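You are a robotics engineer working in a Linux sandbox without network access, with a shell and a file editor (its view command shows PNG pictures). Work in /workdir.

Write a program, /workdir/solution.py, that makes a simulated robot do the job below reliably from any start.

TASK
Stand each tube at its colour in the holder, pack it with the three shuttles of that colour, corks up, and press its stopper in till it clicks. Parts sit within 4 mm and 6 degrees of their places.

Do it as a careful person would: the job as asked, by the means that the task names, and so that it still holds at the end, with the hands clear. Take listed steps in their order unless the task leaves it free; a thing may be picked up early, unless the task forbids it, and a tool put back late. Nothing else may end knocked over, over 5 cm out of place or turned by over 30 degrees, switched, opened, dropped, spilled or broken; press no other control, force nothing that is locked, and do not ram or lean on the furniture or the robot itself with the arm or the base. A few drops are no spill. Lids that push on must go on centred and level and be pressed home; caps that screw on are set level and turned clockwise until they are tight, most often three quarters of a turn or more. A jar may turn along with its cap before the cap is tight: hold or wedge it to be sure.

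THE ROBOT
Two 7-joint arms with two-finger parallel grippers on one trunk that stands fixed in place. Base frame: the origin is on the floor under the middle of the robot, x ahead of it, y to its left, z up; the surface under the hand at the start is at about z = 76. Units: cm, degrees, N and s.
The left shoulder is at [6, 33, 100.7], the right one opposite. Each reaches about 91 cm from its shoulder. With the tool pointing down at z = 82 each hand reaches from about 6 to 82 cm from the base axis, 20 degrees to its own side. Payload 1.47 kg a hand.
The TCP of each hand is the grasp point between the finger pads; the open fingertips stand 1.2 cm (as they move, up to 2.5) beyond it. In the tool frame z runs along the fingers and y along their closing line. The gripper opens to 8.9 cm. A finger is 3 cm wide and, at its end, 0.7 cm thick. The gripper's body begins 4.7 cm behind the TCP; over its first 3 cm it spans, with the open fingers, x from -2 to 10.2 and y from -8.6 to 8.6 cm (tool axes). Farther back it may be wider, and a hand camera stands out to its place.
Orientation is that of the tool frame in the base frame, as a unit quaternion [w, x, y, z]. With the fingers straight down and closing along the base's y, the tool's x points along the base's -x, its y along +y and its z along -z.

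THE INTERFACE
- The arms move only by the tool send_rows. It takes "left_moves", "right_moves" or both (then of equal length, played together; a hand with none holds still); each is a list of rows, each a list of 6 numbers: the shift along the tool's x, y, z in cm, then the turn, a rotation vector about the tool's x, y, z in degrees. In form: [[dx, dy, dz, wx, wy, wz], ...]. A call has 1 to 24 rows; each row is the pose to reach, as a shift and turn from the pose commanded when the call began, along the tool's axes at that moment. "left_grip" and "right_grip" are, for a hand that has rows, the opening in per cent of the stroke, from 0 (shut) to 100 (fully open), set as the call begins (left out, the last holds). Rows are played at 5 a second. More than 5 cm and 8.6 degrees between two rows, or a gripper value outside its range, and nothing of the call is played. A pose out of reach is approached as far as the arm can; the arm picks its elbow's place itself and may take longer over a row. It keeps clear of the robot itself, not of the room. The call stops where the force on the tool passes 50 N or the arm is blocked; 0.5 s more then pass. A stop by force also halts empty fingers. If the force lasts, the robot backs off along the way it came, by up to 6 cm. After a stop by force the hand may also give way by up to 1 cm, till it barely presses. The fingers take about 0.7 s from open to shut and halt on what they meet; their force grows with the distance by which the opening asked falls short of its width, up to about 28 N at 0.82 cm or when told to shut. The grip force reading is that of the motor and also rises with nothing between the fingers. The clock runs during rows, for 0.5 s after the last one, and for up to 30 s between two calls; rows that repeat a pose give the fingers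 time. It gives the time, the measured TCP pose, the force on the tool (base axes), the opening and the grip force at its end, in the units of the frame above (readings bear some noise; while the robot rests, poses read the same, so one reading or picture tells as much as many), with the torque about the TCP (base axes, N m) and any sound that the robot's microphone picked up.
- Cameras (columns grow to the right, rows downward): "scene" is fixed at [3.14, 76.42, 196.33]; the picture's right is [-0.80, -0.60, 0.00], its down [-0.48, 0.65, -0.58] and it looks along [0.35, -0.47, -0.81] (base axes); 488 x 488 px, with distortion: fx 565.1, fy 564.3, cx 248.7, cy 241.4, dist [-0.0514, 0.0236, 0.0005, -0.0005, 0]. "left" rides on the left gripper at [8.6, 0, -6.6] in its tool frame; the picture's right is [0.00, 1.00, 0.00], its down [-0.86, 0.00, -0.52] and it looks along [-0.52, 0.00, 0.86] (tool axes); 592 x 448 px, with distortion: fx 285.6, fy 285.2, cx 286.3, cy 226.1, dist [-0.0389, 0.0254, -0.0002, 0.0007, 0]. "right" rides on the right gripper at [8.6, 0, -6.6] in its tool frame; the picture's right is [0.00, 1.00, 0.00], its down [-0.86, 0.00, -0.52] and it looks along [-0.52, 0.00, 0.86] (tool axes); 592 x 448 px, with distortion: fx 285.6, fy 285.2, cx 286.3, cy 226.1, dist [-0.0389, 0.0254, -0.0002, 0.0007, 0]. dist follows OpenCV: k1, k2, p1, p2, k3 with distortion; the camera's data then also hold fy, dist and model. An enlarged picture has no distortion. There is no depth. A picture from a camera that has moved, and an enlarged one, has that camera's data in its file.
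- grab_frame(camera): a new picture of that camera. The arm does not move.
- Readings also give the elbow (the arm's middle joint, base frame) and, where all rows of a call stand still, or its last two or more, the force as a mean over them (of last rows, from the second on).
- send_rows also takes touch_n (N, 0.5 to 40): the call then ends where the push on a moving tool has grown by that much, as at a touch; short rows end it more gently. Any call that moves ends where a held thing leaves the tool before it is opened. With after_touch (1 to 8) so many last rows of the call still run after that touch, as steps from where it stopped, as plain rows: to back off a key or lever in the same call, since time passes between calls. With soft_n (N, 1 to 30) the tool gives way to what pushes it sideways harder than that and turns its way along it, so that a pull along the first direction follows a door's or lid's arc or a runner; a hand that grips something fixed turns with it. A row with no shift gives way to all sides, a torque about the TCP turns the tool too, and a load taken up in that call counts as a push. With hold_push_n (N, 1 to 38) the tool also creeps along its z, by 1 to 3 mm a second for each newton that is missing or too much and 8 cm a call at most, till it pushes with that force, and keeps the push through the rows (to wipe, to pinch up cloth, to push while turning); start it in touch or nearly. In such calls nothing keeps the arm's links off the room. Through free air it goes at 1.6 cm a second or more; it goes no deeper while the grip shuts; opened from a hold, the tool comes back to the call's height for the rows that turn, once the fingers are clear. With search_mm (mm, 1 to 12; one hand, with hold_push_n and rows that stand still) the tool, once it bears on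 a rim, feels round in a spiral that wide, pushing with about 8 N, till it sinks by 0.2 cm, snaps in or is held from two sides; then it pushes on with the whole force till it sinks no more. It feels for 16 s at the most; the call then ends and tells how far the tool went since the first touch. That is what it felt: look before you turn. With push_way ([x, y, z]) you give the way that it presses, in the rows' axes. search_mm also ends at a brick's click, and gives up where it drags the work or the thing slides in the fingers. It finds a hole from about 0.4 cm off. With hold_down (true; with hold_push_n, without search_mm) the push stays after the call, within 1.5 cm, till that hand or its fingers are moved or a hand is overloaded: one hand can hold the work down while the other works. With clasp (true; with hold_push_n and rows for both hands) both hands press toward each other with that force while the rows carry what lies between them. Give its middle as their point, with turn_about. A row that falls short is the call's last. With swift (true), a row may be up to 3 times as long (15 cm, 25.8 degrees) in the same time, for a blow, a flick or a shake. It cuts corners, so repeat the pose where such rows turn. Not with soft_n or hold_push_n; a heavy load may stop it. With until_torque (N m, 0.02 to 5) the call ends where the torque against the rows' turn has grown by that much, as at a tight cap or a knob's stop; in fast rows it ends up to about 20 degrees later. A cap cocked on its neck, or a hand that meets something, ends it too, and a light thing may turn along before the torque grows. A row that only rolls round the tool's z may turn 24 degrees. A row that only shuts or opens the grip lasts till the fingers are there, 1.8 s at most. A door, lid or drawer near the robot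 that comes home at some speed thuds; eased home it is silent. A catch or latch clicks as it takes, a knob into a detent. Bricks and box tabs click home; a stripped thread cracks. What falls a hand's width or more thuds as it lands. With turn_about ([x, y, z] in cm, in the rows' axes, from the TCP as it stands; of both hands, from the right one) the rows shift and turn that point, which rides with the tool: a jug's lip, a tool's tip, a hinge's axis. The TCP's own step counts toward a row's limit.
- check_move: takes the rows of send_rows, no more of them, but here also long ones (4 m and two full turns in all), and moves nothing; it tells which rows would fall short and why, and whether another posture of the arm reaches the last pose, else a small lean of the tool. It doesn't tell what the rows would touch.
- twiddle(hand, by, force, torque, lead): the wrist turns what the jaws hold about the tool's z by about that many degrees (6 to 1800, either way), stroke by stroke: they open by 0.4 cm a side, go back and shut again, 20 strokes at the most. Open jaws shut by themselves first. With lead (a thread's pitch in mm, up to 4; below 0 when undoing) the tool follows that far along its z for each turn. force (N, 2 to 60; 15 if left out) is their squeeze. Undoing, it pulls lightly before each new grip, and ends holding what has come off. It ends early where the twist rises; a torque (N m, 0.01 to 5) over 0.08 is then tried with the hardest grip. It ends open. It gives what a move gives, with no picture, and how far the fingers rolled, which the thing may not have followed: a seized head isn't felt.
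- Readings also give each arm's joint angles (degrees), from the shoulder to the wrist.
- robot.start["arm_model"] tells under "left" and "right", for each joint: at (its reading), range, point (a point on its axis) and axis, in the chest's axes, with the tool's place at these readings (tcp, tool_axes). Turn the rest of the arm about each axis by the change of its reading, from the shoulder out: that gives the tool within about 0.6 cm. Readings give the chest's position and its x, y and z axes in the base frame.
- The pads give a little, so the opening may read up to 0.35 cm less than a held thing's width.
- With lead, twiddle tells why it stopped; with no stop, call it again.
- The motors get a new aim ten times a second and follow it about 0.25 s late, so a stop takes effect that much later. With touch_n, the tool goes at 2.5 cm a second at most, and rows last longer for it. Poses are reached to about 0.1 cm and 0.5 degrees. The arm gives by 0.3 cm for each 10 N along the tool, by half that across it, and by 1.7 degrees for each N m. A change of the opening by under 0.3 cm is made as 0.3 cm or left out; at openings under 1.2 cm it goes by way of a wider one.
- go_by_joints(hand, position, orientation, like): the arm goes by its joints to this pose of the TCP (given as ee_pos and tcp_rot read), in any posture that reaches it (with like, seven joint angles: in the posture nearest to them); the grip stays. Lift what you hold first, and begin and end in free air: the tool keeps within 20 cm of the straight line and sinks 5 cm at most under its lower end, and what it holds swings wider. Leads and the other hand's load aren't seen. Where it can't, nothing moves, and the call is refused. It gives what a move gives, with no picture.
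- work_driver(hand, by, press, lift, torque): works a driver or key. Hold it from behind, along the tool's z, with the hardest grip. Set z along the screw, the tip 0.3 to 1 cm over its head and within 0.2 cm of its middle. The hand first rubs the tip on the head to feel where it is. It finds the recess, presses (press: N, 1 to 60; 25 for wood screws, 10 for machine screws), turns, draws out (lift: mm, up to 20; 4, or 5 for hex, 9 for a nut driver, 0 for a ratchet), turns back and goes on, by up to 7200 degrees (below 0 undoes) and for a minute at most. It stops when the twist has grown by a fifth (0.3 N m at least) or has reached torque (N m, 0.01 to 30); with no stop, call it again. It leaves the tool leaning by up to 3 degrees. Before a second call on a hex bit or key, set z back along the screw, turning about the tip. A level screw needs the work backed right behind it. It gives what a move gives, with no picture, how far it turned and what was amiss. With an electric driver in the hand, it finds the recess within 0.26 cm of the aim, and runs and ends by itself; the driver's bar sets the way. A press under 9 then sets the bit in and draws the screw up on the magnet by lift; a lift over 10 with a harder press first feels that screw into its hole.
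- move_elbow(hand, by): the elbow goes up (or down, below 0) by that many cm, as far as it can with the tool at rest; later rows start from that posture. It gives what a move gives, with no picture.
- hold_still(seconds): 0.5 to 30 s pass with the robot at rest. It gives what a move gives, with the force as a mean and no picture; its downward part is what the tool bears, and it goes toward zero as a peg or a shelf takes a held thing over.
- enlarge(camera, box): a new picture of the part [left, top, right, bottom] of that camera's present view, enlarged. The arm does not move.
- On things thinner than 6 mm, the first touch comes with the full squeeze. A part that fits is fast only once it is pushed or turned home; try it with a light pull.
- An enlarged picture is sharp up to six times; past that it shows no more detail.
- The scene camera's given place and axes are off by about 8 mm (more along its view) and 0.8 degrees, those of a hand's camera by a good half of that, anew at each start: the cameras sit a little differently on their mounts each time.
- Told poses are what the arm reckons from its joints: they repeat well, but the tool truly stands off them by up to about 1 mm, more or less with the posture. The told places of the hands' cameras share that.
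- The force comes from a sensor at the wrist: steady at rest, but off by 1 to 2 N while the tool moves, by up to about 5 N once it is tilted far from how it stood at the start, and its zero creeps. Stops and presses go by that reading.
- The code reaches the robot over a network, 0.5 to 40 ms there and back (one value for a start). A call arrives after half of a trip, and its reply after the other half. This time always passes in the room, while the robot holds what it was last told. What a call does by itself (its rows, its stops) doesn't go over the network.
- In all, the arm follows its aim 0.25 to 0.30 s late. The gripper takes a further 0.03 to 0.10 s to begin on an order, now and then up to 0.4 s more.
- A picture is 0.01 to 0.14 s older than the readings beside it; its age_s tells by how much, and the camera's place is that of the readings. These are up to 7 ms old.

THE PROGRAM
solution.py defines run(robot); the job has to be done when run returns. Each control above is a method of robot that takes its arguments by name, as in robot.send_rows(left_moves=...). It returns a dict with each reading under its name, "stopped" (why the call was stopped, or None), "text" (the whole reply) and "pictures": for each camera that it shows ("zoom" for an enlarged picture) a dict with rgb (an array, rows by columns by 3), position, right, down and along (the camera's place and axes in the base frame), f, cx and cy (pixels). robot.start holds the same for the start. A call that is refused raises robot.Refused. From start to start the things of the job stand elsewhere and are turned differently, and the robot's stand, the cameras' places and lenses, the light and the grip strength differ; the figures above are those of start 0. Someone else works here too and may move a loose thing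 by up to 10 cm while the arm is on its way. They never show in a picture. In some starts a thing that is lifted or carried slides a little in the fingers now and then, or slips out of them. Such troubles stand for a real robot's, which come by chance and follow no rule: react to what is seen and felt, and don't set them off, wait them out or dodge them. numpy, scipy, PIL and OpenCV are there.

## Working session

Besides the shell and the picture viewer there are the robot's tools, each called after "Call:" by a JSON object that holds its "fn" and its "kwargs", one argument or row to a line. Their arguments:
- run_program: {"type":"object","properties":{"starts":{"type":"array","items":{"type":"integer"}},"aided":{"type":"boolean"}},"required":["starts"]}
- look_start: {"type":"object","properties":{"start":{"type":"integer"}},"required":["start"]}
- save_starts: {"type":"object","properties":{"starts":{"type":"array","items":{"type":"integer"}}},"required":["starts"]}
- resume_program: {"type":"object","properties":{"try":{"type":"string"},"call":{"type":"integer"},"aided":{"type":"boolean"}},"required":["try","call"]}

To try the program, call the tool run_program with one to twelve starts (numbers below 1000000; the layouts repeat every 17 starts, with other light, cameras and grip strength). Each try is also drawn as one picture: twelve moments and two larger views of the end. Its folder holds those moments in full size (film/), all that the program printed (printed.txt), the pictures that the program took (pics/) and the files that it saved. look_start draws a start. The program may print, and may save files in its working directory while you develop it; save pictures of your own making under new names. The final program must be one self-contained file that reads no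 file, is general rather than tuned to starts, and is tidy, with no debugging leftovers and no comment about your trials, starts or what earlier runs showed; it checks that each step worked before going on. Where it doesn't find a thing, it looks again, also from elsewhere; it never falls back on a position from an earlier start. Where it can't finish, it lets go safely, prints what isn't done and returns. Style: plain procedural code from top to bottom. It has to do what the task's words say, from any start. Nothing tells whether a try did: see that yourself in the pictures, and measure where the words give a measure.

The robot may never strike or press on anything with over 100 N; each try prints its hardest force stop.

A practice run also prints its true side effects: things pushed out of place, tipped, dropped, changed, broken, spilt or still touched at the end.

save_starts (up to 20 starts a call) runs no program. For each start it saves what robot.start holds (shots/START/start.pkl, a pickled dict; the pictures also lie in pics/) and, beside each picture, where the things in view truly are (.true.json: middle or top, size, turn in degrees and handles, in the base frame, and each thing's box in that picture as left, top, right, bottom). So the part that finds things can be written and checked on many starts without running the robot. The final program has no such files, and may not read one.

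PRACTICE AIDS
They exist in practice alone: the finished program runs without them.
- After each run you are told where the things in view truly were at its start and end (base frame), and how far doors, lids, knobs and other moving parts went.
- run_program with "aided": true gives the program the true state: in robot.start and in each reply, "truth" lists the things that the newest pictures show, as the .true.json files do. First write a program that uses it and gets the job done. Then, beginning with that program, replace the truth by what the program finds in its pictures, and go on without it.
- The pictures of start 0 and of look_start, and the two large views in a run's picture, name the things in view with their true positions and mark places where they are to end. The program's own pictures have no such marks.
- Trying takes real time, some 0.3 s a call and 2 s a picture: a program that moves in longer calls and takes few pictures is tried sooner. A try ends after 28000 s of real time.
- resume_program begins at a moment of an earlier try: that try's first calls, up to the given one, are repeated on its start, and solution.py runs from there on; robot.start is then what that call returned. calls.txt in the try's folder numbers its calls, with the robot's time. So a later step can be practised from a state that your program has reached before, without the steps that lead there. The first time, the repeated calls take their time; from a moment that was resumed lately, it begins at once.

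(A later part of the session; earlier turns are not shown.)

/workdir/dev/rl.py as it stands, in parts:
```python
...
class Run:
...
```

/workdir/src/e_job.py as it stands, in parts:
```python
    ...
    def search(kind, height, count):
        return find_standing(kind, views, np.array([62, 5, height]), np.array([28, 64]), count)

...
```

Call:
{"fn": "run_program", "kwargs": {
  "starts": [100,101,102,103,104,105,106,107,108,109,110,111],
  "aided": true
}}

```text
start 100: the program ran to its end; ended at 600 s after 409 calls; force stops 0; side effects: none; picture: runs/013_start100/film.png
truly, at the start (base frame, cm): tube holder middle [65.5, 1.1, 77.8], turned 35.0 degrees; short green tube middle [68.8, 23.7, 84.4], turned -94.0 degrees; green-band shuttle middle [55.9, -17.9, 80.8], turned -151.0 degrees; green-band shuttle middle [68.8, -37.3, 81.1], turned 91.0 degrees; green-band shuttle middle [76.4, -29.4, 81.1], turned 91.0 degrees; short blue tube middle [70.1, 42.7, 84.4], turned -94.0 degrees; blue-band shuttle middle [59.9, -27.5, 81.1], turned -83.0 degrees; blue-band shuttle middle [68.5, -21.7, 81.1], turned 91.0 degrees; blue-band shuttle middle [80.1, -41.9, 80.8], turned 30.0 degrees; short red tube middle [66.6, 32.8, 84.4], turned 168.0 degrees; red-band shuttle middle [61.0, -37.4, 81.1], turned 91.0 degrees; red-band shuttle middle [68.6, -29.5, 81.1], turned 91.0 degrees; red-band shuttle middle [76.3, -21.6, 81.1], turned 91.0 degrees; white tube stopper middle [61.4, 43.3, 78.0], turned 86.0 degrees; white tube stopper middle [57.5, 33.0, 78.0], turned 91.0 degrees; white tube stopper middle [60.1, 24.3, 78.0], turned 86.0 degrees
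truly, at the end (base frame, cm): tube holder middle [65.5, 1.1, 77.8], turned 35.0 degrees; short green tube middle [57.8, -4.4, 84.8], turned -121.0 degrees; green-band shuttle middle [57.9, -4.4, 81.9], turned -131.0 degrees; short blue tube middle [65.6, 1.1, 84.8], turned -129.0 degrees; short red tube middle [73.3, 6.5, 84.8], turned 170.0 degrees; white tube stopper middle [65.6, 1.1, 92.9], turned 47.0 degrees; white tube stopper middle [73.3, 6.5, 92.9], turned 69.0 degrees; white tube stopper middle [57.8, -4.4, 92.9], turned 61.0 degrees; tube board middle [65.1, 33.5, 76.4], turned -94.0 degrees; shuttle board middle [68.6, -29.5, 76.4], turned -89.0 degrees
["the shuttle isn't between the fingers"]

start 101: the program ran to its end; ended at 590 s after 407 calls; force stops 0; side effects: none; picture: runs/013_start101/film.png
truly, at the start (base frame, cm): tube holder middle [62.3, 2.6, 77.8], turned 171.0 degrees; short green tube middle [68.7, 20.9, 84.4], turned -88.0 degrees; green-band shuttle middle [60.2, -21.7, 81.1], turned 90.0 degrees; green-band shuttle middle [67.5, -39.7, 81.1], turned -160.0 degrees; green-band shuttle middle [75.8, -29.5, 81.1], turned 90.0 degrees; short blue tube middle [69.0, 43.0, 84.4], turned 109.0 degrees; blue-band shuttle middle [60.2, -29.5, 81.1], turned 90.0 degrees; blue-band shuttle middle [68.0, -21.7, 81.1], turned 90.0 degrees; blue-band shuttle middle [75.8, -37.3, 81.1], turned 90.0 degrees; short red tube middle [68.4, 30.3, 84.4], turned -88.0 degrees; red-band shuttle middle [56.4, -42.4, 80.8], turned 50.0 degrees; red-band shuttle middle [68.0, -29.5, 81.1], turned 90.0 degrees; red-band shuttle middle [80.0, -19.9, 80.9], turned 76.0 degrees; white tube stopper middle [59.4, 39.6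, 78.0], turned 92.0 degrees; white tube stopper middle [59.7, 30.1, 78.0], turned 92.0 degrees; white tube stopper middle [57.7, 20.3, 78.0], turned -2.0 degrees
truly, at the end (base frame, cm): tube holder middle [62.3, 2.6, 77.8], turned 171.0 degrees; short green tube middle [71.7, 1.1, 84.8], turned -103.0 degrees; short blue tube middle [62.3, 2.6, 84.8], turned 74.0 degrees; short red tube middle [52.9, 4.2, 84.8], turned -93.0 degrees; red-band shuttle middle [52.9, 4.2, 84.4], turned 123.0 degrees; white tube stopper middle [71.7, 1.1, 92.9], turned 57.0 degrees; white tube stopper middle [62.3, 2.6, 92.9], turned 67.0 degrees; white tube stopper middle [52.9, 4.2, 92.9], turned -19.0 degrees; tube board middle [64.1, 30.2, 76.4], turned -88.0 degrees; shuttle board middle [68.0, -29.5, 76.4], turned -90.0 degrees
["the shuttle isn't between the fingers"]

start 102: the program ran to its end; ended at 508 s after 379 calls; force stops 0; side effects: none; picture: runs/013_start102/film.png
truly, at the start (base frame, cm): tube holder middle [54.4, 13.9, 77.8], turned 166.0 degrees; short green tube middle [58.8, 31.8, 84.4], turned -88.0 degrees; green-band shuttle middle [51.8, -11.7, 81.1], turned 86.0 degrees; green-band shuttle middle [58.6, -27.8, 81.1], turned 86.0 degrees; green-band shuttle middle [66.9, -20.5, 81.1], turned 86.0 degrees; short blue tube middle [58.1, 54.5, 84.4], turned 178.0 degrees; blue-band shuttle middle [51.3, -19.5, 81.1], turned 86.0 degrees; blue-band shuttle middle [59.6, -12.2, 81.1], turned 86.0 degrees; blue-band shuttle middle [66.6, -30.1, 81.1], turned 99.0 degrees; short red tube middle [58.5, 41.3, 84.4], turned -88.0 degrees; red-band shuttle middle [46.0, -30.1, 80.8], turned 112.0 degrees; red-band shuttle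 middle [59.1, -20.0, 81.1], turned 86.0 degrees; red-band shuttle middle [67.4, -12.7, 81.1], turned 86.0 degrees; white tube stopper middle [46.1, 55.5, 77.9], turned 176.0 degrees; white tube stopper middle [49.8, 41.0, 78.0], turned 92.0 degrees; white tube stopper middle [47.0, 28.3, 78.0], turned -107.0 degrees
truly, at the end (base frame, cm): tube holder middle [54.4, 13.9, 77.8], turned 166.0 degrees; short green tube middle [63.6, 11.7, 84.8], turned -110.0 degrees; green-band shuttle middle [63.7, 11.7, 81.9], turned 98.0 degrees; green-band shuttle middle [63.6, 11.7, 84.4], turned 108.0 degrees; green-band shuttle middle [63.5, 11.7, 86.9], turned 113.0 degrees; short blue tube middle [54.4, 13.9, 84.8], turned 133.0 degrees; blue-band shuttle middle [54.4, 14.0, 81.9], turned 126.0 degrees; blue-band shuttle middle [54.4, 13.9, 84.4], turned 114.0 degrees; blue-band shuttle middle [54.4, 13.9, 86.9], turned 144.0 degrees; short red tube middle [45.2, 16.2, 84.8], turned -146.0 degrees; red-band shuttle middle [45.3, 16.2, 84.4], turned 132.0 degrees; red-band shuttle middle [45.2, 16.2, 86.9], turned 124.0 degrees; white tube stopper middle [46.1, 55.5, 77.9], turned 176.0 degrees; white tube stopper middle [49.8, 41.0, 78.0], turned 92.0 degrees; white tube stopper middle [47.0, 28.3, 78.0], turned -107.0 degrees; tube board middle [54.2, 41.2, 76.4], turned -88.0 degrees
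not done: {'red': 3, 'green': 3, 'blue': 3} set()
['stopped in row 20 (right hand): the arm ', 'stopped in row 2 (right hand): the arm w', 'stopped in row 11 (right hand): the arm ']

start 103: the program ran to its end; ended at 586 s after 404 calls; force stops 0; side effects: none; picture: runs/013_start103/film.png
truly, at the start (base frame, cm): tube holder middle [59.1, 1.7, 77.8], turned 168.0 degrees; short green tube middle [63.8, 28.4, 84.4], turned -88.0 degrees; green-band shuttle middle [55.2, -14.3, 81.1], turned 6.0 degrees; green-band shuttle middle [64.6, -32.4, 81.1], turned 93.0 degrees; green-band shuttle middle [72.0, -24.2, 81.1], turned 93.0 degrees; short blue tube middle [63.1, 47.4, 84.4], turned -88.0 degrees; blue-band shuttle middle [56.5, -28.1, 81.1], turned 4.0 degrees; blue-band shuttle middle [63.6, -13.1, 81.1], turned 3.0 degrees; blue-band shuttle middle [73.3, -37.5, 80.9], turned 63.0 degrees; short red tube middle [63.4, 37.9, 84.4], turned -88.0 degrees; red-band shuttle middle [53.1, -36.5, 80.8], turned 88.0 degrees; red-band shuttle middle [64.2, -24.6, 81.1], turned 93.0 degrees; red-band shuttle middle [74.4, -13.5, 80.9], turned 100.0 degrees; white tube stopper middle [50.8, 50.7, 78.0], turned -162.0 degrees; white tube stopper middle [54.8, 37.6, 78.0], turned 92.0 degrees; white tube stopper middle [53.7, 25.4, 78.0], turned -57.0 degrees
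truly, at the end (base frame, cm): tube holder middle [59.1, 1.7, 77.8], turned 168.0 degrees; short green tube middle [68.3, -0.2, 84.8], turned -111.0 degrees; short blue tube middle [59.2, 1.7, 84.8], turned -132.0 degrees; blue-band shuttle middle [59.1, 1.7, 84.4], turned 20.0 degrees; short red tube middle [49.7, 3.5, 84.8], turned -92.0 degrees; red-band shuttle middle [49.8, 3.4, 81.9], turned 132.0 degrees; red-band shuttle middle [49.9, 3.4, 84.4], turned 116.0 degrees; white tube stopper middle [49.7, 3.5, 92.9], turned 141.0 degrees; white tube stopper middle [59.2, 1.7, 92.9], turned 55.0 degrees; white tube stopper middle [68.3, -0.2, 92.9], turned -75.0 degrees; tube board middle [59.1, 37.7, 76.4], turned -88.0 degrees; shuttle board middle [64.2, -24.6, 76.4], turned -87.0 degrees
["the shuttle isn't where it was"]

start 104: the program ran to its end; ended at 622 s after 438 calls; force stops 0; side effects: none; picture: runs/013_start104/film.png
truly, at the start (base frame, cm): tube holder middle [65.9, -0.8, 77.8], turned 85.0 degrees; short green tube middle [68.1, 22.2, 84.4], turned -90.0 degrees; green-band shuttle middle [60.2, -21.7, 81.1], turned 90.0 degrees; green-band shuttle middle [68.0, -37.3, 81.1], turned 90.0 degrees; green-band shuttle middle [75.8, -29.5, 81.1], turned 90.0 degrees; short blue tube middle [68.3, 41.2, 84.4], turned -90.0 degrees; blue-band shuttle middle [60.2, -29.5, 81.1], turned 90.0 degrees; blue-band shuttle middle [68.0, -21.7, 81.1], turned 90.0 degrees; blue-band shuttle middle [79.8, -39.5, 80.9], turned -157.0 degrees; short red tube middle [68.2, 31.7, 84.4], turned -90.0 degrees; red-band shuttle middle [60.2, -37.3, 81.1], turned 90.0 degrees; red-band shuttle middle [68.0, -29.5, 81.1], turned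 90.0 degrees; red-band shuttle middle [75.8, -21.7, 81.1], turned 90.0 degrees; white tube stopper middle [58.6, 45.9, 77.9], turned -17.0 degrees; white tube stopper middle [59.5, 31.7, 78.0], turned 90.0 degrees; white tube stopper middle [55.6, 20.7, 78.0], turned -64.0 degrees
truly, at the end (base frame, cm): tube holder middle [65.9, -0.8, 77.8], turned 85.0 degrees; short green tube middle [65.2, -10.3, 84.8], turned -118.0 degrees; short blue tube middle [65.9, -0.7, 84.8], turned -129.0 degrees; short red tube middle [66.6, 8.7, 84.8], turned -75.0 degrees; white tube stopper middle [65.2, -10.3, 92.9], turned -75.0 degrees; white tube stopper middle [65.9, -0.7, 92.9], turned 62.0 degrees; white tube stopper middle [66.6, 8.7, 92.9], turned -70.0 degrees; tube board middle [63.9, 31.7, 76.4], turned -91.0 degrees; shuttle board middle [68.0, -29.5, 76.4], turned -90.0 degrees
["the shuttle isn't between the fingers"]

start 105: the program ran to its end; ended at 427 s after 263 calls; force stops 0; side effects: none; picture: runs/013_start105/film.png
truly, at the start (base frame, cm): tube holder middle [65.2, 3.8, 77.8], turned 175.0 degrees; short green tube middle [69.2, 21.3, 84.4], turned -90.0 degrees; green-band shuttle middle [60.1, -23.3, 81.1], turned 92.0 degrees; green-band shuttle middle [68.5, -38.5, 81.1], turned 92.0 degrees; green-band shuttle middle [76.0, -30.5, 81.1], turned 92.0 degrees; short blue tube middle [69.0, 40.3, 84.4], turned -90.0 degrees; blue-band shuttle middle [60.4, -31.0, 81.1], turned 92.0 degrees; blue-band shuttle middle [67.9, -23.0, 81.1], turned 92.0 degrees; blue-band shuttle middle [76.3, -38.3, 81.1], turned 92.0 degrees; short red tube middle [69.1, 30.8, 84.4], turned -90.0 degrees; red-band shuttle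 middle [55.6, -40.6, 80.9], turned 61.0 degrees; red-band shuttle middle [68.2, -30.8, 81.1], turned 92.0 degrees; red-band shuttle middle [75.7, -22.7, 81.1], turned 92.0 degrees; white tube stopper middle [56.0, 41.9, 78.0], turned -4.0 degrees; white tube stopper middle [60.4, 30.7, 78.0], turned 90.0 degrees; white tube stopper middle [58.8, 21.2, 78.0], turned 16.0 degrees
truly, at the end (base frame, cm): tube holder middle [65.2, 3.8, 77.8], turned 175.0 degrees; short green tube middle [74.7, 2.9, 84.8], turned -103.0 degrees; green-band shuttle middle [58.3, -22.9, 81.1], turned 84.0 degrees; green-band shuttle middle [68.5, -38.5, 81.1], turned 92.0 degrees; green-band shuttle middle [76.0, -30.5, 81.1], turned 92.0 degrees; short blue tube middle [65.3, 3.8, 84.8], turned -123.0 degrees; blue-band shuttle middle [60.4, -31.0, 81.1], turned 92.0 degrees; blue-band shuttle middle [67.9, -23.0, 81.1], turned 92.0 degrees; blue-band shuttle middle [76.3, -38.3, 81.1], turned 92.0 degrees; short red tube middle [55.9, 4.7, 84.8], turned -93.0 degrees; red-band shuttle middle [55.9, 4.6, 81.9], turned 115.0 degrees; red-band shuttle middle [68.2, -30.8, 81.1], turned 92.0 degrees; red-band shuttle middle [75.7, -22.7, 81.1], turned 92.0 degrees; white tube stopper middle [56.0, 41.9, 78.0], turned -4.0 degrees; white tube stopper middle [60.4, 30.7, 78.0], turned 90.0 degrees; white tube stopper middle [58.8, 21.2, 78.0], turned 16.0 degrees
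not done: {'red': 1, 'green': 0, 'blue': 0} set()
["the part kept catching on the rim's edge", "the part kept catching on the rim's edge", 'the fingers met something beside the shu']

start 106: the program ran to its end; ended at 519 s after 374 calls; force stops 0; side effects: none; picture: runs/013_start106/film.png
truly, at the start (base frame, cm): tube holder middle [52.8, 1.4, 77.8], turned 163.0 degrees; short green tube middle [59.7, 21.1, 84.4], turned -87.0 degrees; green-band shuttle middle [46.1, -20.0, 80.9], turned 131.0 degrees; green-band shuttle middle [58.9, -37.2, 81.1], turned 88.0 degrees; green-band shuttle middle [66.9, -29.6, 81.1], turned 88.0 degrees; short blue tube middle [58.7, 40.1, 84.4], turned -87.0 degrees; blue-band shuttle middle [50.6, -32.8, 81.1], turned 5.0 degrees; blue-band shuttle middle [59.4, -21.6, 81.1], turned 88.0 degrees; blue-band shuttle middle [66.7, -37.4, 81.1], turned 88.0 degrees; short red tube middle [59.2, 30.6, 84.4], turned -87.0 degrees; red-band shuttle middle [49.0, -41.6, 80.9], turned -14.0 degrees; red-band shuttle middle [59.1, -29.4, 81.1], turned 88.0 degrees; red-band shuttle middle [68.5, -21.8, 81.1], turned 175.0 degrees; white tube stopper middle [45.6, 41.2, 78.0], turned -83.0 degrees; white tube stopper middle [50.5, 30.2, 78.0], turned 93.0 degrees; white tube stopper middle [48.0, 18.5, 78.0], turned 37.0 degrees
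truly, at the end (base frame, cm): tube holder middle [52.8, 1.3, 77.8], turned 163.0 degrees; short green tube middle [61.9, -1.4, 84.8], turned -107.0 degrees; green-band shuttle middle [62.0, -1.5, 81.9], turned 96.0 degrees; short blue tube middle [52.8, 1.3, 84.8], turned -129.0 degrees; blue-band shuttle middle [52.9, 1.2, 81.9], turned 42.0 degrees; blue-band shuttle middle [52.9, 1.3, 84.4], turned 112.0 degrees; short red tube middle [43.7, 4.0, 84.8], turned -99.0 degrees; red-band shuttle middle [43.6, 4.1, 81.9], turned 20.0 degrees; red-band shuttle middle [43.6, 4.1, 84.4], turned 123.0 degrees; white tube stopper middle [43.7, 4.0, 92.9], turned -167.0 degrees; white tube stopper middle [52.8, 1.3, 92.9], turned 62.0 degrees; white tube stopper middle [61.9, -1.4, 92.9], turned 24.0 degrees; tube board middle [54.9, 30.4, 76.4], turned -87.0 degrees; shuttle board middle [59.1, -29.4, 76.4], turned -92.0 degrees
[]

start 107: the program ran to its end; ended at 645 s after 426 calls; force stops 0; side effects: none; picture: runs/013_start107/film.png
truly, at the start (base frame, cm): tube holder middle [53.1, 3.0, 77.8], turned -6.0 degrees; short green tube middle [57.6, 21.5, 84.4], turned -7.0 degrees; green-band shuttle middle [50.6, -20.6, 81.1], turned 88.0 degrees; green-band shuttle middle [57.8, -36.4, 81.1], turned 88.0 degrees; green-band shuttle middle [65.9, -28.9, 81.1], turned 88.0 degrees; short blue tube middle [58.8, 41.0, 84.4], turned -90.0 degrees; blue-band shuttle middle [50.3, -28.4, 81.1], turned 88.0 degrees; blue-band shuttle middle [58.4, -20.8, 81.1], turned 88.0 degrees; blue-band shuttle middle [67.3, -42.1, 80.8], turned 35.0 degrees; short red tube middle [58.8, 31.5, 84.4], turned -90.0 degrees; red-band shuttle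 middle [49.3, -39.7, 81.1], turned 76.0 degrees; red-band shuttle middle [58.1, -28.6, 81.1], turned 88.0 degrees; red-band shuttle middle [66.2, -21.1, 81.1], turned 88.0 degrees; white tube stopper middle [49.1, 45.4, 78.0], turned 133.0 degrees; white tube stopper middle [50.1, 31.5, 78.0], turned 90.0 degrees; white tube stopper middle [47.5, 18.5, 78.0], turned 109.0 degrees
truly, at the end (base frame, cm): tube holder middle [53.2, 3.0, 77.8], turned -6.0 degrees; short green tube middle [43.7, 4.0, 84.8], turned -32.0 degrees; green-band shuttle middle [43.7, 4.0, 81.9], turned 125.0 degrees; green-band shuttle middle [43.8, 4.0, 84.4], turned 140.0 degrees; green-band shuttle middle [43.8, 4.0, 86.9], turned 124.0 degrees; short blue tube middle [53.1, 3.0, 84.8], turned -133.0 degrees; blue-band shuttle middle [53.0, 3.0, 81.9], turned 110.0 degrees; blue-band shuttle middle [53.1, 3.0, 84.4], turned 112.0 degrees; short red tube middle [62.6, 2.0, 84.8], turned -152.0 degrees; red-band shuttle middle [62.6, 2.0, 81.9], turned 112.0 degrees; red-band shuttle middle [62.6, 2.0, 84.4], turned 110.0 degrees; red-band shuttle middle [62.6, 2.0, 86.9], turned 106.0 degrees; white tube stopper middle [43.7, 4.0, 92.9], turned 77.0 degrees; white tube stopper middle [53.1, 3.0, 92.9], turned 59.0 degrees; white tube stopper middle [62.6, 2.0, 92.9], turned 101.0 degrees; tube board middle [54.5, 31.5, 76.4], turned -90.0 degrees
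["the shuttle isn't between the fingers", 'no green shuttle found']

start 108: the program ran to its end; ended at 755 s after 473 calls; force stops 0; side effects: none; picture: runs/013_start108/film.png
truly, at the start (base frame, cm): tube holder middle [54.9, -1.5, 77.8], turned 3.0 degrees; short green tube middle [58.8, 20.9, 84.4], turned -89.0 degrees; green-band shuttle middle [50.8, -25.1, 81.1], turned -104.0 degrees; green-band shuttle middle [60.1, -42.5, 81.1], turned 93.0 degrees; green-band shuttle middle [67.5, -34.3, 81.1], turned 93.0 degrees; short blue tube middle [58.5, 39.9, 84.4], turned -89.0 degrees; blue-band shuttle middle [51.9, -35.2, 81.1], turned 93.0 degrees; blue-band shuttle middle [59.2, -26.9, 81.1], turned 93.0 degrees; blue-band shuttle middle [67.9, -42.0, 81.1], turned 93.0 degrees; short red tube middle [58.6, 30.4, 84.4], turned -89.0 degrees; red-band shuttle middle [50.9, -43.8, 81.1], turned 152.0 degrees; red-band shuttle middle [59.7, -34.7, 81.1], turned 93.0 degrees; red-band shuttle middle [67.0, -26.5, 81.1], turned 93.0 degrees; white tube stopper middle [46.9, 40.6, 78.0], turned -90.0 degrees; white tube stopper middle [49.9, 30.3, 78.0], turned 91.0 degrees; white tube stopper middle [49.3, 17.7, 78.0], turned -180.0 degrees
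truly, at the end (base frame, cm): tube holder middle [55.0, -1.5, 77.8], turned 3.0 degrees; short green tube middle [45.5, -2.0, 84.8], turned -120.0 degrees; green-band shuttle middle [45.5, -1.9, 84.4], turned 145.0 degrees; green-band shuttle middle [45.5, -1.8, 86.9], turned 136.0 degrees; short blue tube middle [55.0, -1.4, 84.8], turned -135.0 degrees; blue-band shuttle middle [54.9, -1.4, 84.4], turned 119.0 degrees; blue-band shuttle middle [55.0, -1.5, 86.9], turned 142.0 degrees; short red tube middle [64.5, -1.0, 84.8], turned -93.0 degrees; red-band shuttle middle [64.5, -0.8, 84.4], turned -166.0 degrees; red-band shuttle middle [64.4, -0.9, 86.9], turned 114.0 degrees; white tube stopper middle [64.5, -1.0, 92.9], turned -131.0 degrees; white tube stopper middle [55.0, -1.4, 92.9], turned 67.0 degrees; white tube stopper middle [45.5, -2.0, 92.9], turned 157.0 degrees; tube board middle [54.3, 30.3, 76.4], turned -89.0 degrees; shuttle board middle [59.7, -34.7, 76.4], turned -87.0 degrees
['stopped in row 7 (right hand): the held ', 'no green shuttle found', 'stopped in row 19 (right hand): the held']

start 109: the program ran to its end; ended at 522 s after 378 calls; force stops 0; side effects: none; picture: runs/013_start109/film.png
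truly, at the start (base frame, cm): tube holder middle [57.8, -5.7, 77.8], turned -44.0 degrees; short green tube middle [63.2, 16.7, 84.4], turned -92.0 degrees; green-band shuttle middle [55.2, -26.7, 81.1], turned 90.0 degrees; green-band shuttle middle [63.0, -42.3, 81.1], turned 90.0 degrees; green-band shuttle middle [70.8, -34.5, 81.1], turned 90.0 degrees; short blue tube middle [64.0, 35.7, 84.4], turned -92.0 degrees; blue-band shuttle middle [55.2, -34.5, 81.1], turned 90.0 degrees; blue-band shuttle middle [63.0, -26.7, 81.1], turned 90.0 degrees; blue-band shuttle middle [72.7, -43.0, 81.1], turned 24.0 degrees; short red tube middle [63.6, 26.2, 84.4], turned -92.0 degrees; red-band shuttle middle [55.2, -42.3, 81.1], turned 90.0 degrees; red-band shuttle middle [63.0, -34.5, 81.1], turned 90.0 degrees; red-band shuttle middle [74.0, -26.1, 81.1], turned -100.0 degrees; white tube stopper middle [55.3, 36.1, 78.0], turned 88.0 degrees; white tube stopper middle [51.7, 24.5, 78.0], turned -1.0 degrees; white tube stopper middle [52.1, 14.9, 78.0], turned 163.0 degrees
truly, at the end (base frame, cm): tube holder middle [57.8, -5.7, 77.8], turned -44.0 degrees; short green tube middle [51.0, 0.8, 84.8], turned -112.0 degrees; green-band shuttle middle [51.1, 0.8, 81.9], turned 111.0 degrees; short blue tube middle [57.8, -5.8, 84.8], turned -133.0 degrees; blue-band shuttle middle [57.7, -5.8, 81.9], turned 119.0 degrees; short red tube middle [64.5, -12.4, 84.8], turned -73.0 degrees; white tube stopper middle [57.8, -5.8, 92.9], turned 47.0 degrees; white tube stopper middle [64.5, -12.4, 92.9], turned -27.0 degrees; white tube stopper middle [51.0, 0.8, 92.9], turned 150.0 degrees; tube board middle [59.3, 26.4, 76.4], turned -92.0 degrees; shuttle board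 middle [63.0, -34.5, 76.4], turned -90.0 degrees
[]

start 110: the program ran to its end; ended at 503 s after 371 calls; force stops 0; side effects: none; picture: runs/013_start110/film.png
truly, at the start (base frame, cm): tube holder middle [57.1, 11.3, 77.8], turned 6.0 degrees; short green tube middle [63.8, 37.0, 84.4], turned -90.0 degrees; green-band shuttle middle [55.2, -6.7, 81.1], turned 90.0 degrees; green-band shuttle middle [63.0, -22.3, 81.1], turned 90.0 degrees; green-band shuttle middle [70.8, -14.5, 81.1], turned 90.0 degrees; short blue tube middle [63.8, 56.0, 84.4], turned -90.0 degrees; blue-band shuttle middle [54.4, -17.6, 81.1], turned 7.0 degrees; blue-band shuttle middle [63.0, -6.7, 81.1], turned 90.0 degrees; blue-band shuttle middle [70.8, -22.3, 81.1], turned 90.0 degrees; short red tube middle [63.8, 46.5, 84.4], turned -90.0 degrees; red-band shuttle middle [51.6, -27.5, 80.8], turned -60.0 degrees; red-band shuttle middle [63.0, -14.5, 81.1], turned 90.0 degrees; red-band shuttle middle [72.8, -1.2, 80.8], turned -34.0 degrees; white tube stopper middle [55.1, 56.0, 78.0], turned 90.0 degrees; white tube stopper middle [55.1, 46.5, 78.0], turned 90.0 degrees; white tube stopper middle [55.1, 37.0, 78.0], turned 90.0 degrees
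truly, at the end (base frame, cm): tube holder middle [57.1, 11.3, 77.8], turned 6.0 degrees; short green tube middle [47.7, 10.3, 84.8], turned -124.0 degrees; green-band shuttle middle [47.8, 10.3, 81.9], turned 110.0 degrees; green-band shuttle middle [47.7, 10.3, 84.4], turned 115.0 degrees; green-band shuttle middle [47.7, 10.2, 86.9], turned 121.0 degrees; short blue tube middle [57.1, 11.3, 84.8], turned -135.0 degrees; blue-band shuttle middle [57.0, 11.3, 81.9], turned 17.0 degrees; blue-band shuttle middle [57.1, 11.1, 84.4], turned 107.0 degrees; short red tube middle [66.5, 12.3, 84.8], turned -146.0 degrees; red-band shuttle middle [66.5, 12.4, 81.9], turned -36.0 degrees; red-band shuttle middle [66.5, 12.2, 84.4], turned 115.0 degrees; red-band shuttle middle [66.5, 12.3, 86.9], turned -24.0 degrees; white tube stopper middle [66.5, 12.3, 92.9], turned 46.0 degrees; white tube stopper middle [47.7, 10.3, 92.9], turned 46.0 degrees; white tube stopper middle [57.1, 11.3, 92.9], turned 61.0 degrees; tube board middle [59.5, 46.5, 76.4], turned -90.0 degrees
[]

start 111: the program ran to its end; ended at 501 s after 297 calls; force stops 0; side effects: pressed on wallx- with the arm or base; picture: runs/013_start111/film.png
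truly, at the start (base frame, cm): tube holder middle [63.3, 15.2, 77.8], turned -151.0 degrees; short green tube middle [68.5, 36.6, 84.4], turned -91.0 degrees; green-band shuttle middle [60.4, -5.0, 81.1], turned 7.0 degrees; green-band shuttle middle [68.0, -22.3, 81.1], turned 90.0 degrees; green-band shuttle middle [75.8, -14.5, 81.1], turned 90.0 degrees; short blue tube middle [68.8, 55.5, 84.4], turned -91.0 degrees; blue-band shuttle middle [58.5, -15.9, 81.1], turned -32.0 degrees; blue-band shuttle middle [68.0, -6.7, 81.1], turned 90.0 degrees; blue-band shuttle middle [78.5, -27.0, 80.8], turned 100.0 degrees; short red tube middle [68.7, 46.1, 84.4], turned -91.0 degrees; red-band shuttle middle [56.5, -26.1, 80.8], turned 32.0 degrees; red-band shuttle middle [68.0, -14.5, 81.1], turned 90.0 degrees; red-band shuttle middle [79.2, -1.8, 80.8], turned 91.0 degrees; white tube stopper middle [60.1, 55.7, 78.0], turned 89.0 degrees; white tube stopper middle [60.0, 46.2, 78.0], turned 89.0 degrees; white tube stopper middle [59.8, 36.7, 78.0], turned 89.0 degrees
truly, at the end (base frame, cm): tube holder middle [63.3, 15.2, 77.8], turned -151.0 degrees; short green tube middle [71.6, 19.8, 84.8], turned -107.0 degrees; green-band shuttle middle [71.6, 19.9, 81.9], turned 39.0 degrees; green-band shuttle middle [71.5, 19.9, 84.4], turned 127.0 degrees; green-band shuttle middle [75.8, -14.5, 81.1], turned 90.0 degrees; short blue tube middle [63.3, 15.1, 84.8], turned -114.0 degrees; blue-band shuttle middle [63.3, 15.1, 81.9], turned 1.0 degrees; blue-band shuttle middle [63.4, 15.2, 84.5], turned 120.0 degrees; blue-band shuttle middle [78.5, -27.0, 80.8], turned 100.0 degrees; short red tube middle [55.1, 10.5, 84.8], turned -151.0 degrees; red-band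 shuttle middle [55.0, 10.5, 81.9], turned 47.0 degrees; red-band shuttle middle [55.0, 10.5, 84.4], turned 117.0 degrees; red-band shuttle middle [79.2, -1.8, 80.8], turned 91.0 degrees; white tube stopper middle [60.1, 55.7, 78.0], turned 89.0 degrees; white tube stopper middle [60.0, 46.2, 78.0], turned 89.0 degrees; white tube stopper middle [59.8, 36.7, 78.0], turned 89.0 degrees
not done: {'red': 2, 'green': 2, 'blue': 2} set()
ped)
<run_path>.Setback: stopped in row 2 (right hand): the arm was blocked; the commanded pose is now the measured one

["the shuttle isn't where it was", "the shuttle isn't where it was", 'stopped in row 20 (right hand): the arm ', 'stopped in row 2 (right hand): the arm w', 'stopped in row 2 (right hand): the arm w', 'stopped in row 2 (right hand): the arm w']
```

```bash
cd /workdir; cat > dev/sumr.py <<'E'
import sys,glob,re
for d in sorted(glob.glob(f'/workdir/runs/{sys.argv[1]}*')):
    try: L=open(d+'/out.txt').read().split('\n')
    except FileNotFoundError: print(d,'no log'); continue
    o=[];ups=0;cnt=''
    for l in L:
        m=re.match(r'\[(\d+) t\d+ p(\d+)\] (.*)',l)
        if not m: continue
        c,p,t=m.groups()
        if t.startswith('>> pick_up'): ups=0
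        if t.startswith('line_up'):
            ups+=1
            if ups==2: o.append(f'{p}:catch')
        if t.startswith('SETBACK'): o.append(f'{c}/{p}:'+re.sub(r'stopped in |the |; .*','',t[8:])[:44])
        if t.startswith('count_corks'): cnt+=re.search(r'\d',t).group()
    print(d.split('start')[1],cnt,'; '.join(o))
E
python3 dev/sumr.py 013
```

```text
100 010222333 116/42:shuttle isn't between fingers
101 010222333 204/74:shuttle isn't between fingers
102 111222333 64:catch; 86:catch; 105:catch; 343/121:row 20 (right hand): arm was blocked (forear; 357/126:row 2 (right hand): arm was blocked (forearm; 379/136:row 11 (right hand): arm was blocked (forear
103 010222333 223/81:shuttle isn't where it was
104 000222333 56:catch; 169/61:shuttle isn't between fingers
105 0 48:catch; 156/54:part kept catching on rim's edge; 73:catch; 229/79:part kept catching on rim's edge; 261/91:fingers met something beside shuttle
106 110222333 
107 111222333 182/66:shuttle isn't between fingers; 272/100:no green shuttle found
108 000221333 40:catch; 128/45:row 7 (right hand): held thing left tool; 284/103:no green shuttle found; 340/124:row 19 (right hand): held thing left tool
109 101222333 
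110 000202333 
111 010222 91/33:shuttle isn't where it was; 209/77:shuttle isn't where it was; 106:catch; 291/108:row 20 (right hand): arm was blocked (forear; 293/108:row 2 (right hand): arm was blocked (forearm; 295/108:row 2 (right hand): arm was blocked; 297/108:row 2 (right hand): arm was blocked
```

```bash
cd /workdir/dev; cat > t19.py <<'E'
from rl import *
r=Run(sys.argv[1]); h=sys.argv[2]; a,b=int(sys.argv[3]),int(sys.argv[4])
for l in r.log:
    if 'now' in l and a<=l['call']<=b and 'time' in l['now']: n=l['now']; print(l['call'],l['stack'][-3][:8],l['stack'][-2][:6],n[h+'_ee_pos'],[round(x) for x in n[h+'_joint angles']],[round(x) for x in n[h+'_elbow']],n[h+'_opening'],n[h+'_contact_force'],(n['stopped'] or '')[:25])
E
grep -h -B3 -A1 "STOP" ../runs/013_start102/out.txt | head -8 | cut -c1-170; grep -m1 STOP ../runs/013_start111/out.txt | cut -c1-60
```

```text
[342 t462 p121] >> close_tube red
[342 t462 p121] >> pick_up <stopper None [46.04 55.17 77.6 ] lean 7.5 s0.67> [45.16 16.13 92.4 ] <tube red [45.16 16.13 92.4 ] lean 0.0 s0.66>
[342 t462 p121] plan_grip -> [left, [-1.33  0.    2.85] p25.0 r0.0, 28.98]
[343 t468 p121] STOP stopped in row 20 (right hand): the arm was blocked (forearm on something outside); the commanded pose is now the measured one
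[343 t468 p121] SETBACK stopped in row 20 (right hand): the arm was blocked (forearm on something outside); the commanded pose is now the measured one
[343 t468 p121] >> clear_hands
[345 t470 p121] >> survey
[357 t484 p126] STOP stopped in row 2 (right hand): the arm was blocked (forearm on something outside); the commanded pose is now the measured one
[291 t485 p108] STOP stopped in row 20 (right hand): the arm
```

```bash
cd /workdir/dev; python3 t19.py 013_start102 right 0 360 | awk 'NR<14 || NR%9==0 || $1>330' | cut -c1-150; python3 t19.py 013_start111 right 280 297 | cut -c1-150
```

```text
1 run unfold [36.89, -13.18, 110.63] [58, -23, -20, 115, -8, 87, -140] [4, -40, 130] 8.88 [0.2, 0.0, 0.3] 
2 run run [36.89, -13.19, 110.63] [58, -23, -20, 115, -8, 87, -140] [4, -40, 130] 8.88 [-0.1, 0.0, 0.1] 
3 run unfold [42.02, -40.03, 109.99] [48, -33, -43, 115, -22, 90, -170] [0, -45, 128] 8.88 [0.0, 0.1, 0.0] 
4 run run [41.98, -40.0, 109.99] [-1, -38, -9, 135, -3, 63, -8] [-8, -34, 127] 8.88 [0.0, -0.1, 0.6] 
5 run survey [41.99, -40.0, 109.99] [-1, -38, -9, 135, -3, 63, -8] [-8, -34, 127] 8.88 [0.1, 0.1, 0.5] 
7 run survey [41.99, -40.0, 110.0] [-1, -38, -9, 135, -3, 63, -8] [-8, -34, 127] 8.88 [0.2, 0.0, 0.5] 
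9 run survey [41.99, -40.0, 109.99] [-1, -38, -9, 135, -3, 63, -8] [-8, -34, 127] 8.88 [0.3, -0.3, 0.4] 
11 run survey [41.98, -40.02, 109.99] [-1, -38, -9, 135, -3, 63, -8] [-8, -34, 127] 8.88 [0.0, -0.1, 0.5] 
13 run survey [41.99, -40.0, 109.99] [-1, -38, -9, 135, -3, 63, -8] [-8, -34, 127] 8.88 [-0.1, -0.3, 0.6] 
15 park travel [41.99, -39.99, 109.99] [-1, -38, -9, 135, -3, 63, -8] [-8, -34, 127] 8.88 [0.1, 0.0, 0.3] 
16 run survey [41.99, -39.99, 109.99] [-1, -38, -9, 135, -3, 63, -8] [-8, -34, 127] 1.37 [0.1, -0.1, 0.4] 
18 run survey [58.0, -43.99, 109.94] [-13, -13, 4, 122, -18, 39, 32] [5, -32, 130] 1.37 [0.5, 0.1, 0.3] 
20 run survey [64.02, -25.97, 110.0] [0, -1, 8, 108, -1, 43, 3] [11, -32, 130] 1.37 [0.1, -0.2, 0.9] 
29 stand_tu pick_u [41.96, -40.01, 109.99] [-7, -38, -5, 134, 1, 64, -12] [-8, -32, 127] 1.37 [-0.1, -0.1, 0.6] 
43 lower_in shift [41.97, -40.0, 109.99] [-7, -38, -5, 134, 1, 64, -12] [-8, -32, 127] 1.37 [0.0, -0.3, 0.6] stopped in row 9 (left ha
56 line_up travel [41.96, -40.01, 109.99] [-7, -38, -5, 134, 1, 64, -12] [-8, -32, 127] 1.37 [0.0, 0.0, 0.6] 
71 stand_tu pick_u [41.96, -40.0, 109.99] [-6, -38, -5, 134, 1, 64, -12] [-8, -32, 127] 1.37 [0.0, -0.2, 0.4] 
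84 let_go squeez [41.97, -40.0, 109.99] [-6, -38, -5, 134, 1, 64, -12] [-8, -32, 127] 1.37 [-0.1, -0.3, 0.1] 
97 line_up travel [45.03, 6.56, 105.31] [39, -7, 5, 123, 9, 31, -14] [7, -32, 130] 2.57 [0.6, -0.3, 0.4] 
112 pack_shu pick_u [51.28, -12.07, 92.04] [31, -5, -7, 146, -2, 7, 1] [8, -32, 130] 4.44 [0.5, -0.4, 0.7] 
126 lower_in shift [63.19, 11.25, 95.11] [41, 31, -4, 91, 3, 26, -2] [21, -21, 123] 2.57 [0.8, -0.8, 0.5] 
140 pick_up shift [50.72, -19.77, 89.12] [44, -7, -33, 152, -30, 1, 23] [8, -35, 130] 2.52 [0.9, -0.6, 0.6] 
154 pick_up travel [49.8, -14.12, 99.44] [61, -22, -36, 142, -40, 28, 40] [5, -41, 129] 4.39 [0.8, -0.4, 0.2] 
169 line_up shift [44.77, 15.64, 102.51] [96, 10, -47, 112, 15, 29, -10] [9, -24, 129] 2.47 [0.6, -0.6, 0.5] 
181 line_up travel [45.15, 6.42, 105.4] [93, -10, -47, 123, -6, 31, -3] [10, -34, 130] 2.47 [0.6, -0.6, 0.3] 
195 pick_up travel [50.7, -20.6, 99.54] [61, -28, -43, 143, -48, 33, 46] [4, -44, 128] 4.39 [0.5, -0.3, 0.5] 
210 line_up shift [63.36, 11.37, 102.55] [73, 36, -48, 82, 39, 42, -22] [16, -15, 122] 2.52 [0.7, -0.7, 0.3] 
224 pick_up squeez [59.21, -12.36, 86.18] [159, -20, -143, 127, -62, 7, 49] [20, -35, 127] 2.57 [0.7, -0.3, 0.8] 
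237 line_up travel [48.21, 8.03, 105.43] [135, -16, -86, 116, -29, 35, 20] [15, -35, 129] 2.57 [0.9, -0.7, 0.8] 
252 pack_shu pick_u [66.88, -12.88, 90.2] [146, -36, -123, 110, -65, 26, 44] [25, -40, 123] 4.44 [0.8, -0.3, 0.9] 
265 let_go squeez [44.9, 15.77, 95.3] [170, -29, -114, 114, -55, 28, 38] [23, -31, 125] 3.43 [0.7, -0.6, 0.7] 
279 line_up travel [61.35, 2.29, 105.4] [150, -35, -102, 98, -48, 46, 23] [24, -38, 124] 2.47 [0.8, -0.6, 0.8] 
294 line_up shift [63.26, 11.32, 102.66] [174, -44, -115, 82, -57, 49, 29] [28, -31, 120] 2.47 [0.6, -0.7, 1.0] 
306 lower_in shift [63.23, 11.48, 103.78] [175, -45, -114, 79, -58, 53, 29] [28, -30, 120] 2.47 [0.6, -0.5, 0.8] 
319 look_dow travel [61.6, 9.52, 100.51] [167, -57, -96, 85, -76, 65, 35] [31, -34, 116] 3.41 [0.7, -0.6, 0.8] 
332 line_up travel [48.35, 7.94, 105.41] [144, -46, -79, 112, -66, 56, 40] [25, -41, 122] 2.52 [0.7, -0.5, 0.7] 
334 lower_in line_u [53.98, 13.54, 102.66] [163, -49, -95, 96, -69, 55, 38] [29, -34, 119] 2.52 [0.8, -0.6, 1.0] 
336 line_up shift [54.16, 13.52, 102.63] [163, -50, -95, 95, -69, 55, 37] [29, -34, 119] 2.52 [0.6, -0.7, 1.0] 
337 lower_in shift [54.13, 13.58, 95.21] [164, -53, -102, 100, -76, 48, 43] [30, -34, 118] 2.52 [0.7, -0.6, 0.8] 
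338 let_go squeez [54.14, 13.58, 95.21] [164, -53, -102, 100, -76, 48, 43] [30, -34, 118] 3.41 [0.9, -0.6, 0.7] 
339 look_dow travel [50.62, 10.29, 100.48] [152, -48, -90, 109, -71, 51, 42] [28, -38, 120] 3.41 [0.7, -0.5, 0.6] 
341 look_dow travel [52.76, 12.38, 100.47] [159, -49, -94, 102, -71, 52, 40] [29, -36, 120] 3.41 [0.5, -0.6, 0.8] 
343 park travel [42.12, -39.48, 110.16] [81, -78, -40, 128, -60, 103, 40] [5, -61, 111] 3.41 [0.5, -0.1, 0.5] stopped in row 20 (right 
344 clear_ha squeez [42.15, -39.53, 110.08] [81, -78, -40, 128, -60, 103, 41] [5, -61, 111] 4.8 [0.5, -0.1, 0.7] 
345 park travel [42.05, -39.74, 109.85] [81, -78, -40, 128, -60, 103, 41] [5, -61, 111] 4.8 [0.4, -0.3, 0.6] 
346 run survey [42.03, -39.75, 109.85] [81, -78, -40, 128, -60, 103, 41] [5, -61, 111] 4.8 [0.4, -0.4, 0.5] 
348 run survey [42.03, -39.76, 109.85] [81, -78, -40, 128, -60, 103, 41] [5, -61, 111] 4.8 [0.6, -0.4, 0.4] 
350 run survey [42.03, -39.75, 109.85] [81, -78, -40, 128, -60, 103, 41] [5, -61, 111] 4.8 [0.5, -0.4, 0.7] 
352 run survey [42.03, -39.75, 109.84] [81, -78, -40, 128, -60, 103, 41] [5, -61, 111] 4.8 [0.5, -0.5, 0.6] 
354 run survey [42.02, -39.76, 109.86] [81, -78, -40, 128, -60, 103, 41] [5, -61, 111] 4.8 [0.7, -0.5, 0.5] 
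356 park travel [42.02, -39.76, 109.85] [81, -78, -40, 128, -60, 103, 41] [5, -61, 111] 4.8 [0.7, -0.5, 0.5] 
357 run survey [41.42, -38.69, 109.54] [80, -77, -40, 130, -59, 102, 42] [5, -61, 111] 1.32 [0.4, -0.5, 0.7] stopped in row 2 (right h
358 run survey [41.42, -38.71, 109.53] [80, -78, -40, 130, -59, 102, 42] [5, -61, 111] 1.32 [0.4, -0.4, 0.6] 
360 run survey [41.42, -38.72, 109.53] [80, -78, -40, 130, -59, 102, 42] [5, -61, 111] 1.32 [0.3, -0.3, 0.5] 
280 line_up travel [56.6, 10.01, 105.38] [-94, -27, 124, 90, 30, 50, -16] [12, -18, 126] 2.52 [0.0, -0.1, -0.5] 
282 lower_in line_u [62.84, 15.05, 102.56] [-111, -45, 131, 65, 40, 57, -17] [18, -13, 119] 2.52 [0.1, -0.1, -0.3] 
284 line_up shift [62.91, 15.12, 102.58] [-111, -45, 131, 65, 40, 57, -17] [18, -13, 119] 2.52 [0.1, -0.1, -0.4] 
285 lower_in shift [62.96, 15.1, 95.15] [-110, -47, 135, 74, 42, 47, -20] [18, -12, 118] 2.52 [0.1, -0.5, -0.5] 
286 let_go squeez [62.96, 15.1, 95.14] [-110, -47, 135, 74, 42, 47, -20] [18, -12, 118] 3.4 [0.0, -0.5, -0.2] 
287 look_dow travel [58.3, 11.2, 100.44] [-99, -33, 128, 89, 36, 46, -20] [13, -15, 124] 3.4 [0.3, -0.2, -0.5] 
289 look_dow travel [60.69, 13.09, 100.48] [-105, -39, 130, 80, 38, 50, -20] [15, -14, 122] 3.4 [0.5, -0.4, -0.9] 
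291 park travel [41.56, -20.55, 110.52] [-92, 58, 141, 131, -49, 83, 49] [9, -56, 120] 3.4 [-0.8, 1.3, 0.3] stopped in row 20 (right 
292 clear_ha squeez [41.56, -20.52, 110.54] [-92, 57, 141, 131, -48, 82, 48] [8, -55, 120] 4.8 [0.2, -0.4, -0.4] 
293 park travel [41.43, -20.71, 111.21] [-93, 57, 142, 131, -48, 82, 47] [8, -56, 120] 4.8 [0.3, -0.4, -0.5] stopped in row 2 (right h
294 clear_ha squeez [41.38, -20.7, 111.28] [-93, 57, 142, 131, -48, 82, 47] [8, -56, 120] 6.2 [0.2, -0.3, -0.3] 
295 park travel [41.37, -21.41, 112.09] [-93, 57, 143, 129, -47, 84, 46] [8, -55, 120] 6.2 [-0.6, 0.0, -0.6] stopped in row 2 (right h
296 clear_ha squeez [41.52, -21.42, 112.08] [-93, 57, 143, 129, -47, 84, 46] [8, -55, 120] 7.6 [0.3, -0.4, -0.3] 
297 park travel [41.48, -21.6, 112.34] [-93, 57, 143, 129, -47, 84, 45] [8, -55, 120] 7.6 [0.5, -0.4, -0.3] stopped in row 2 (right h
```

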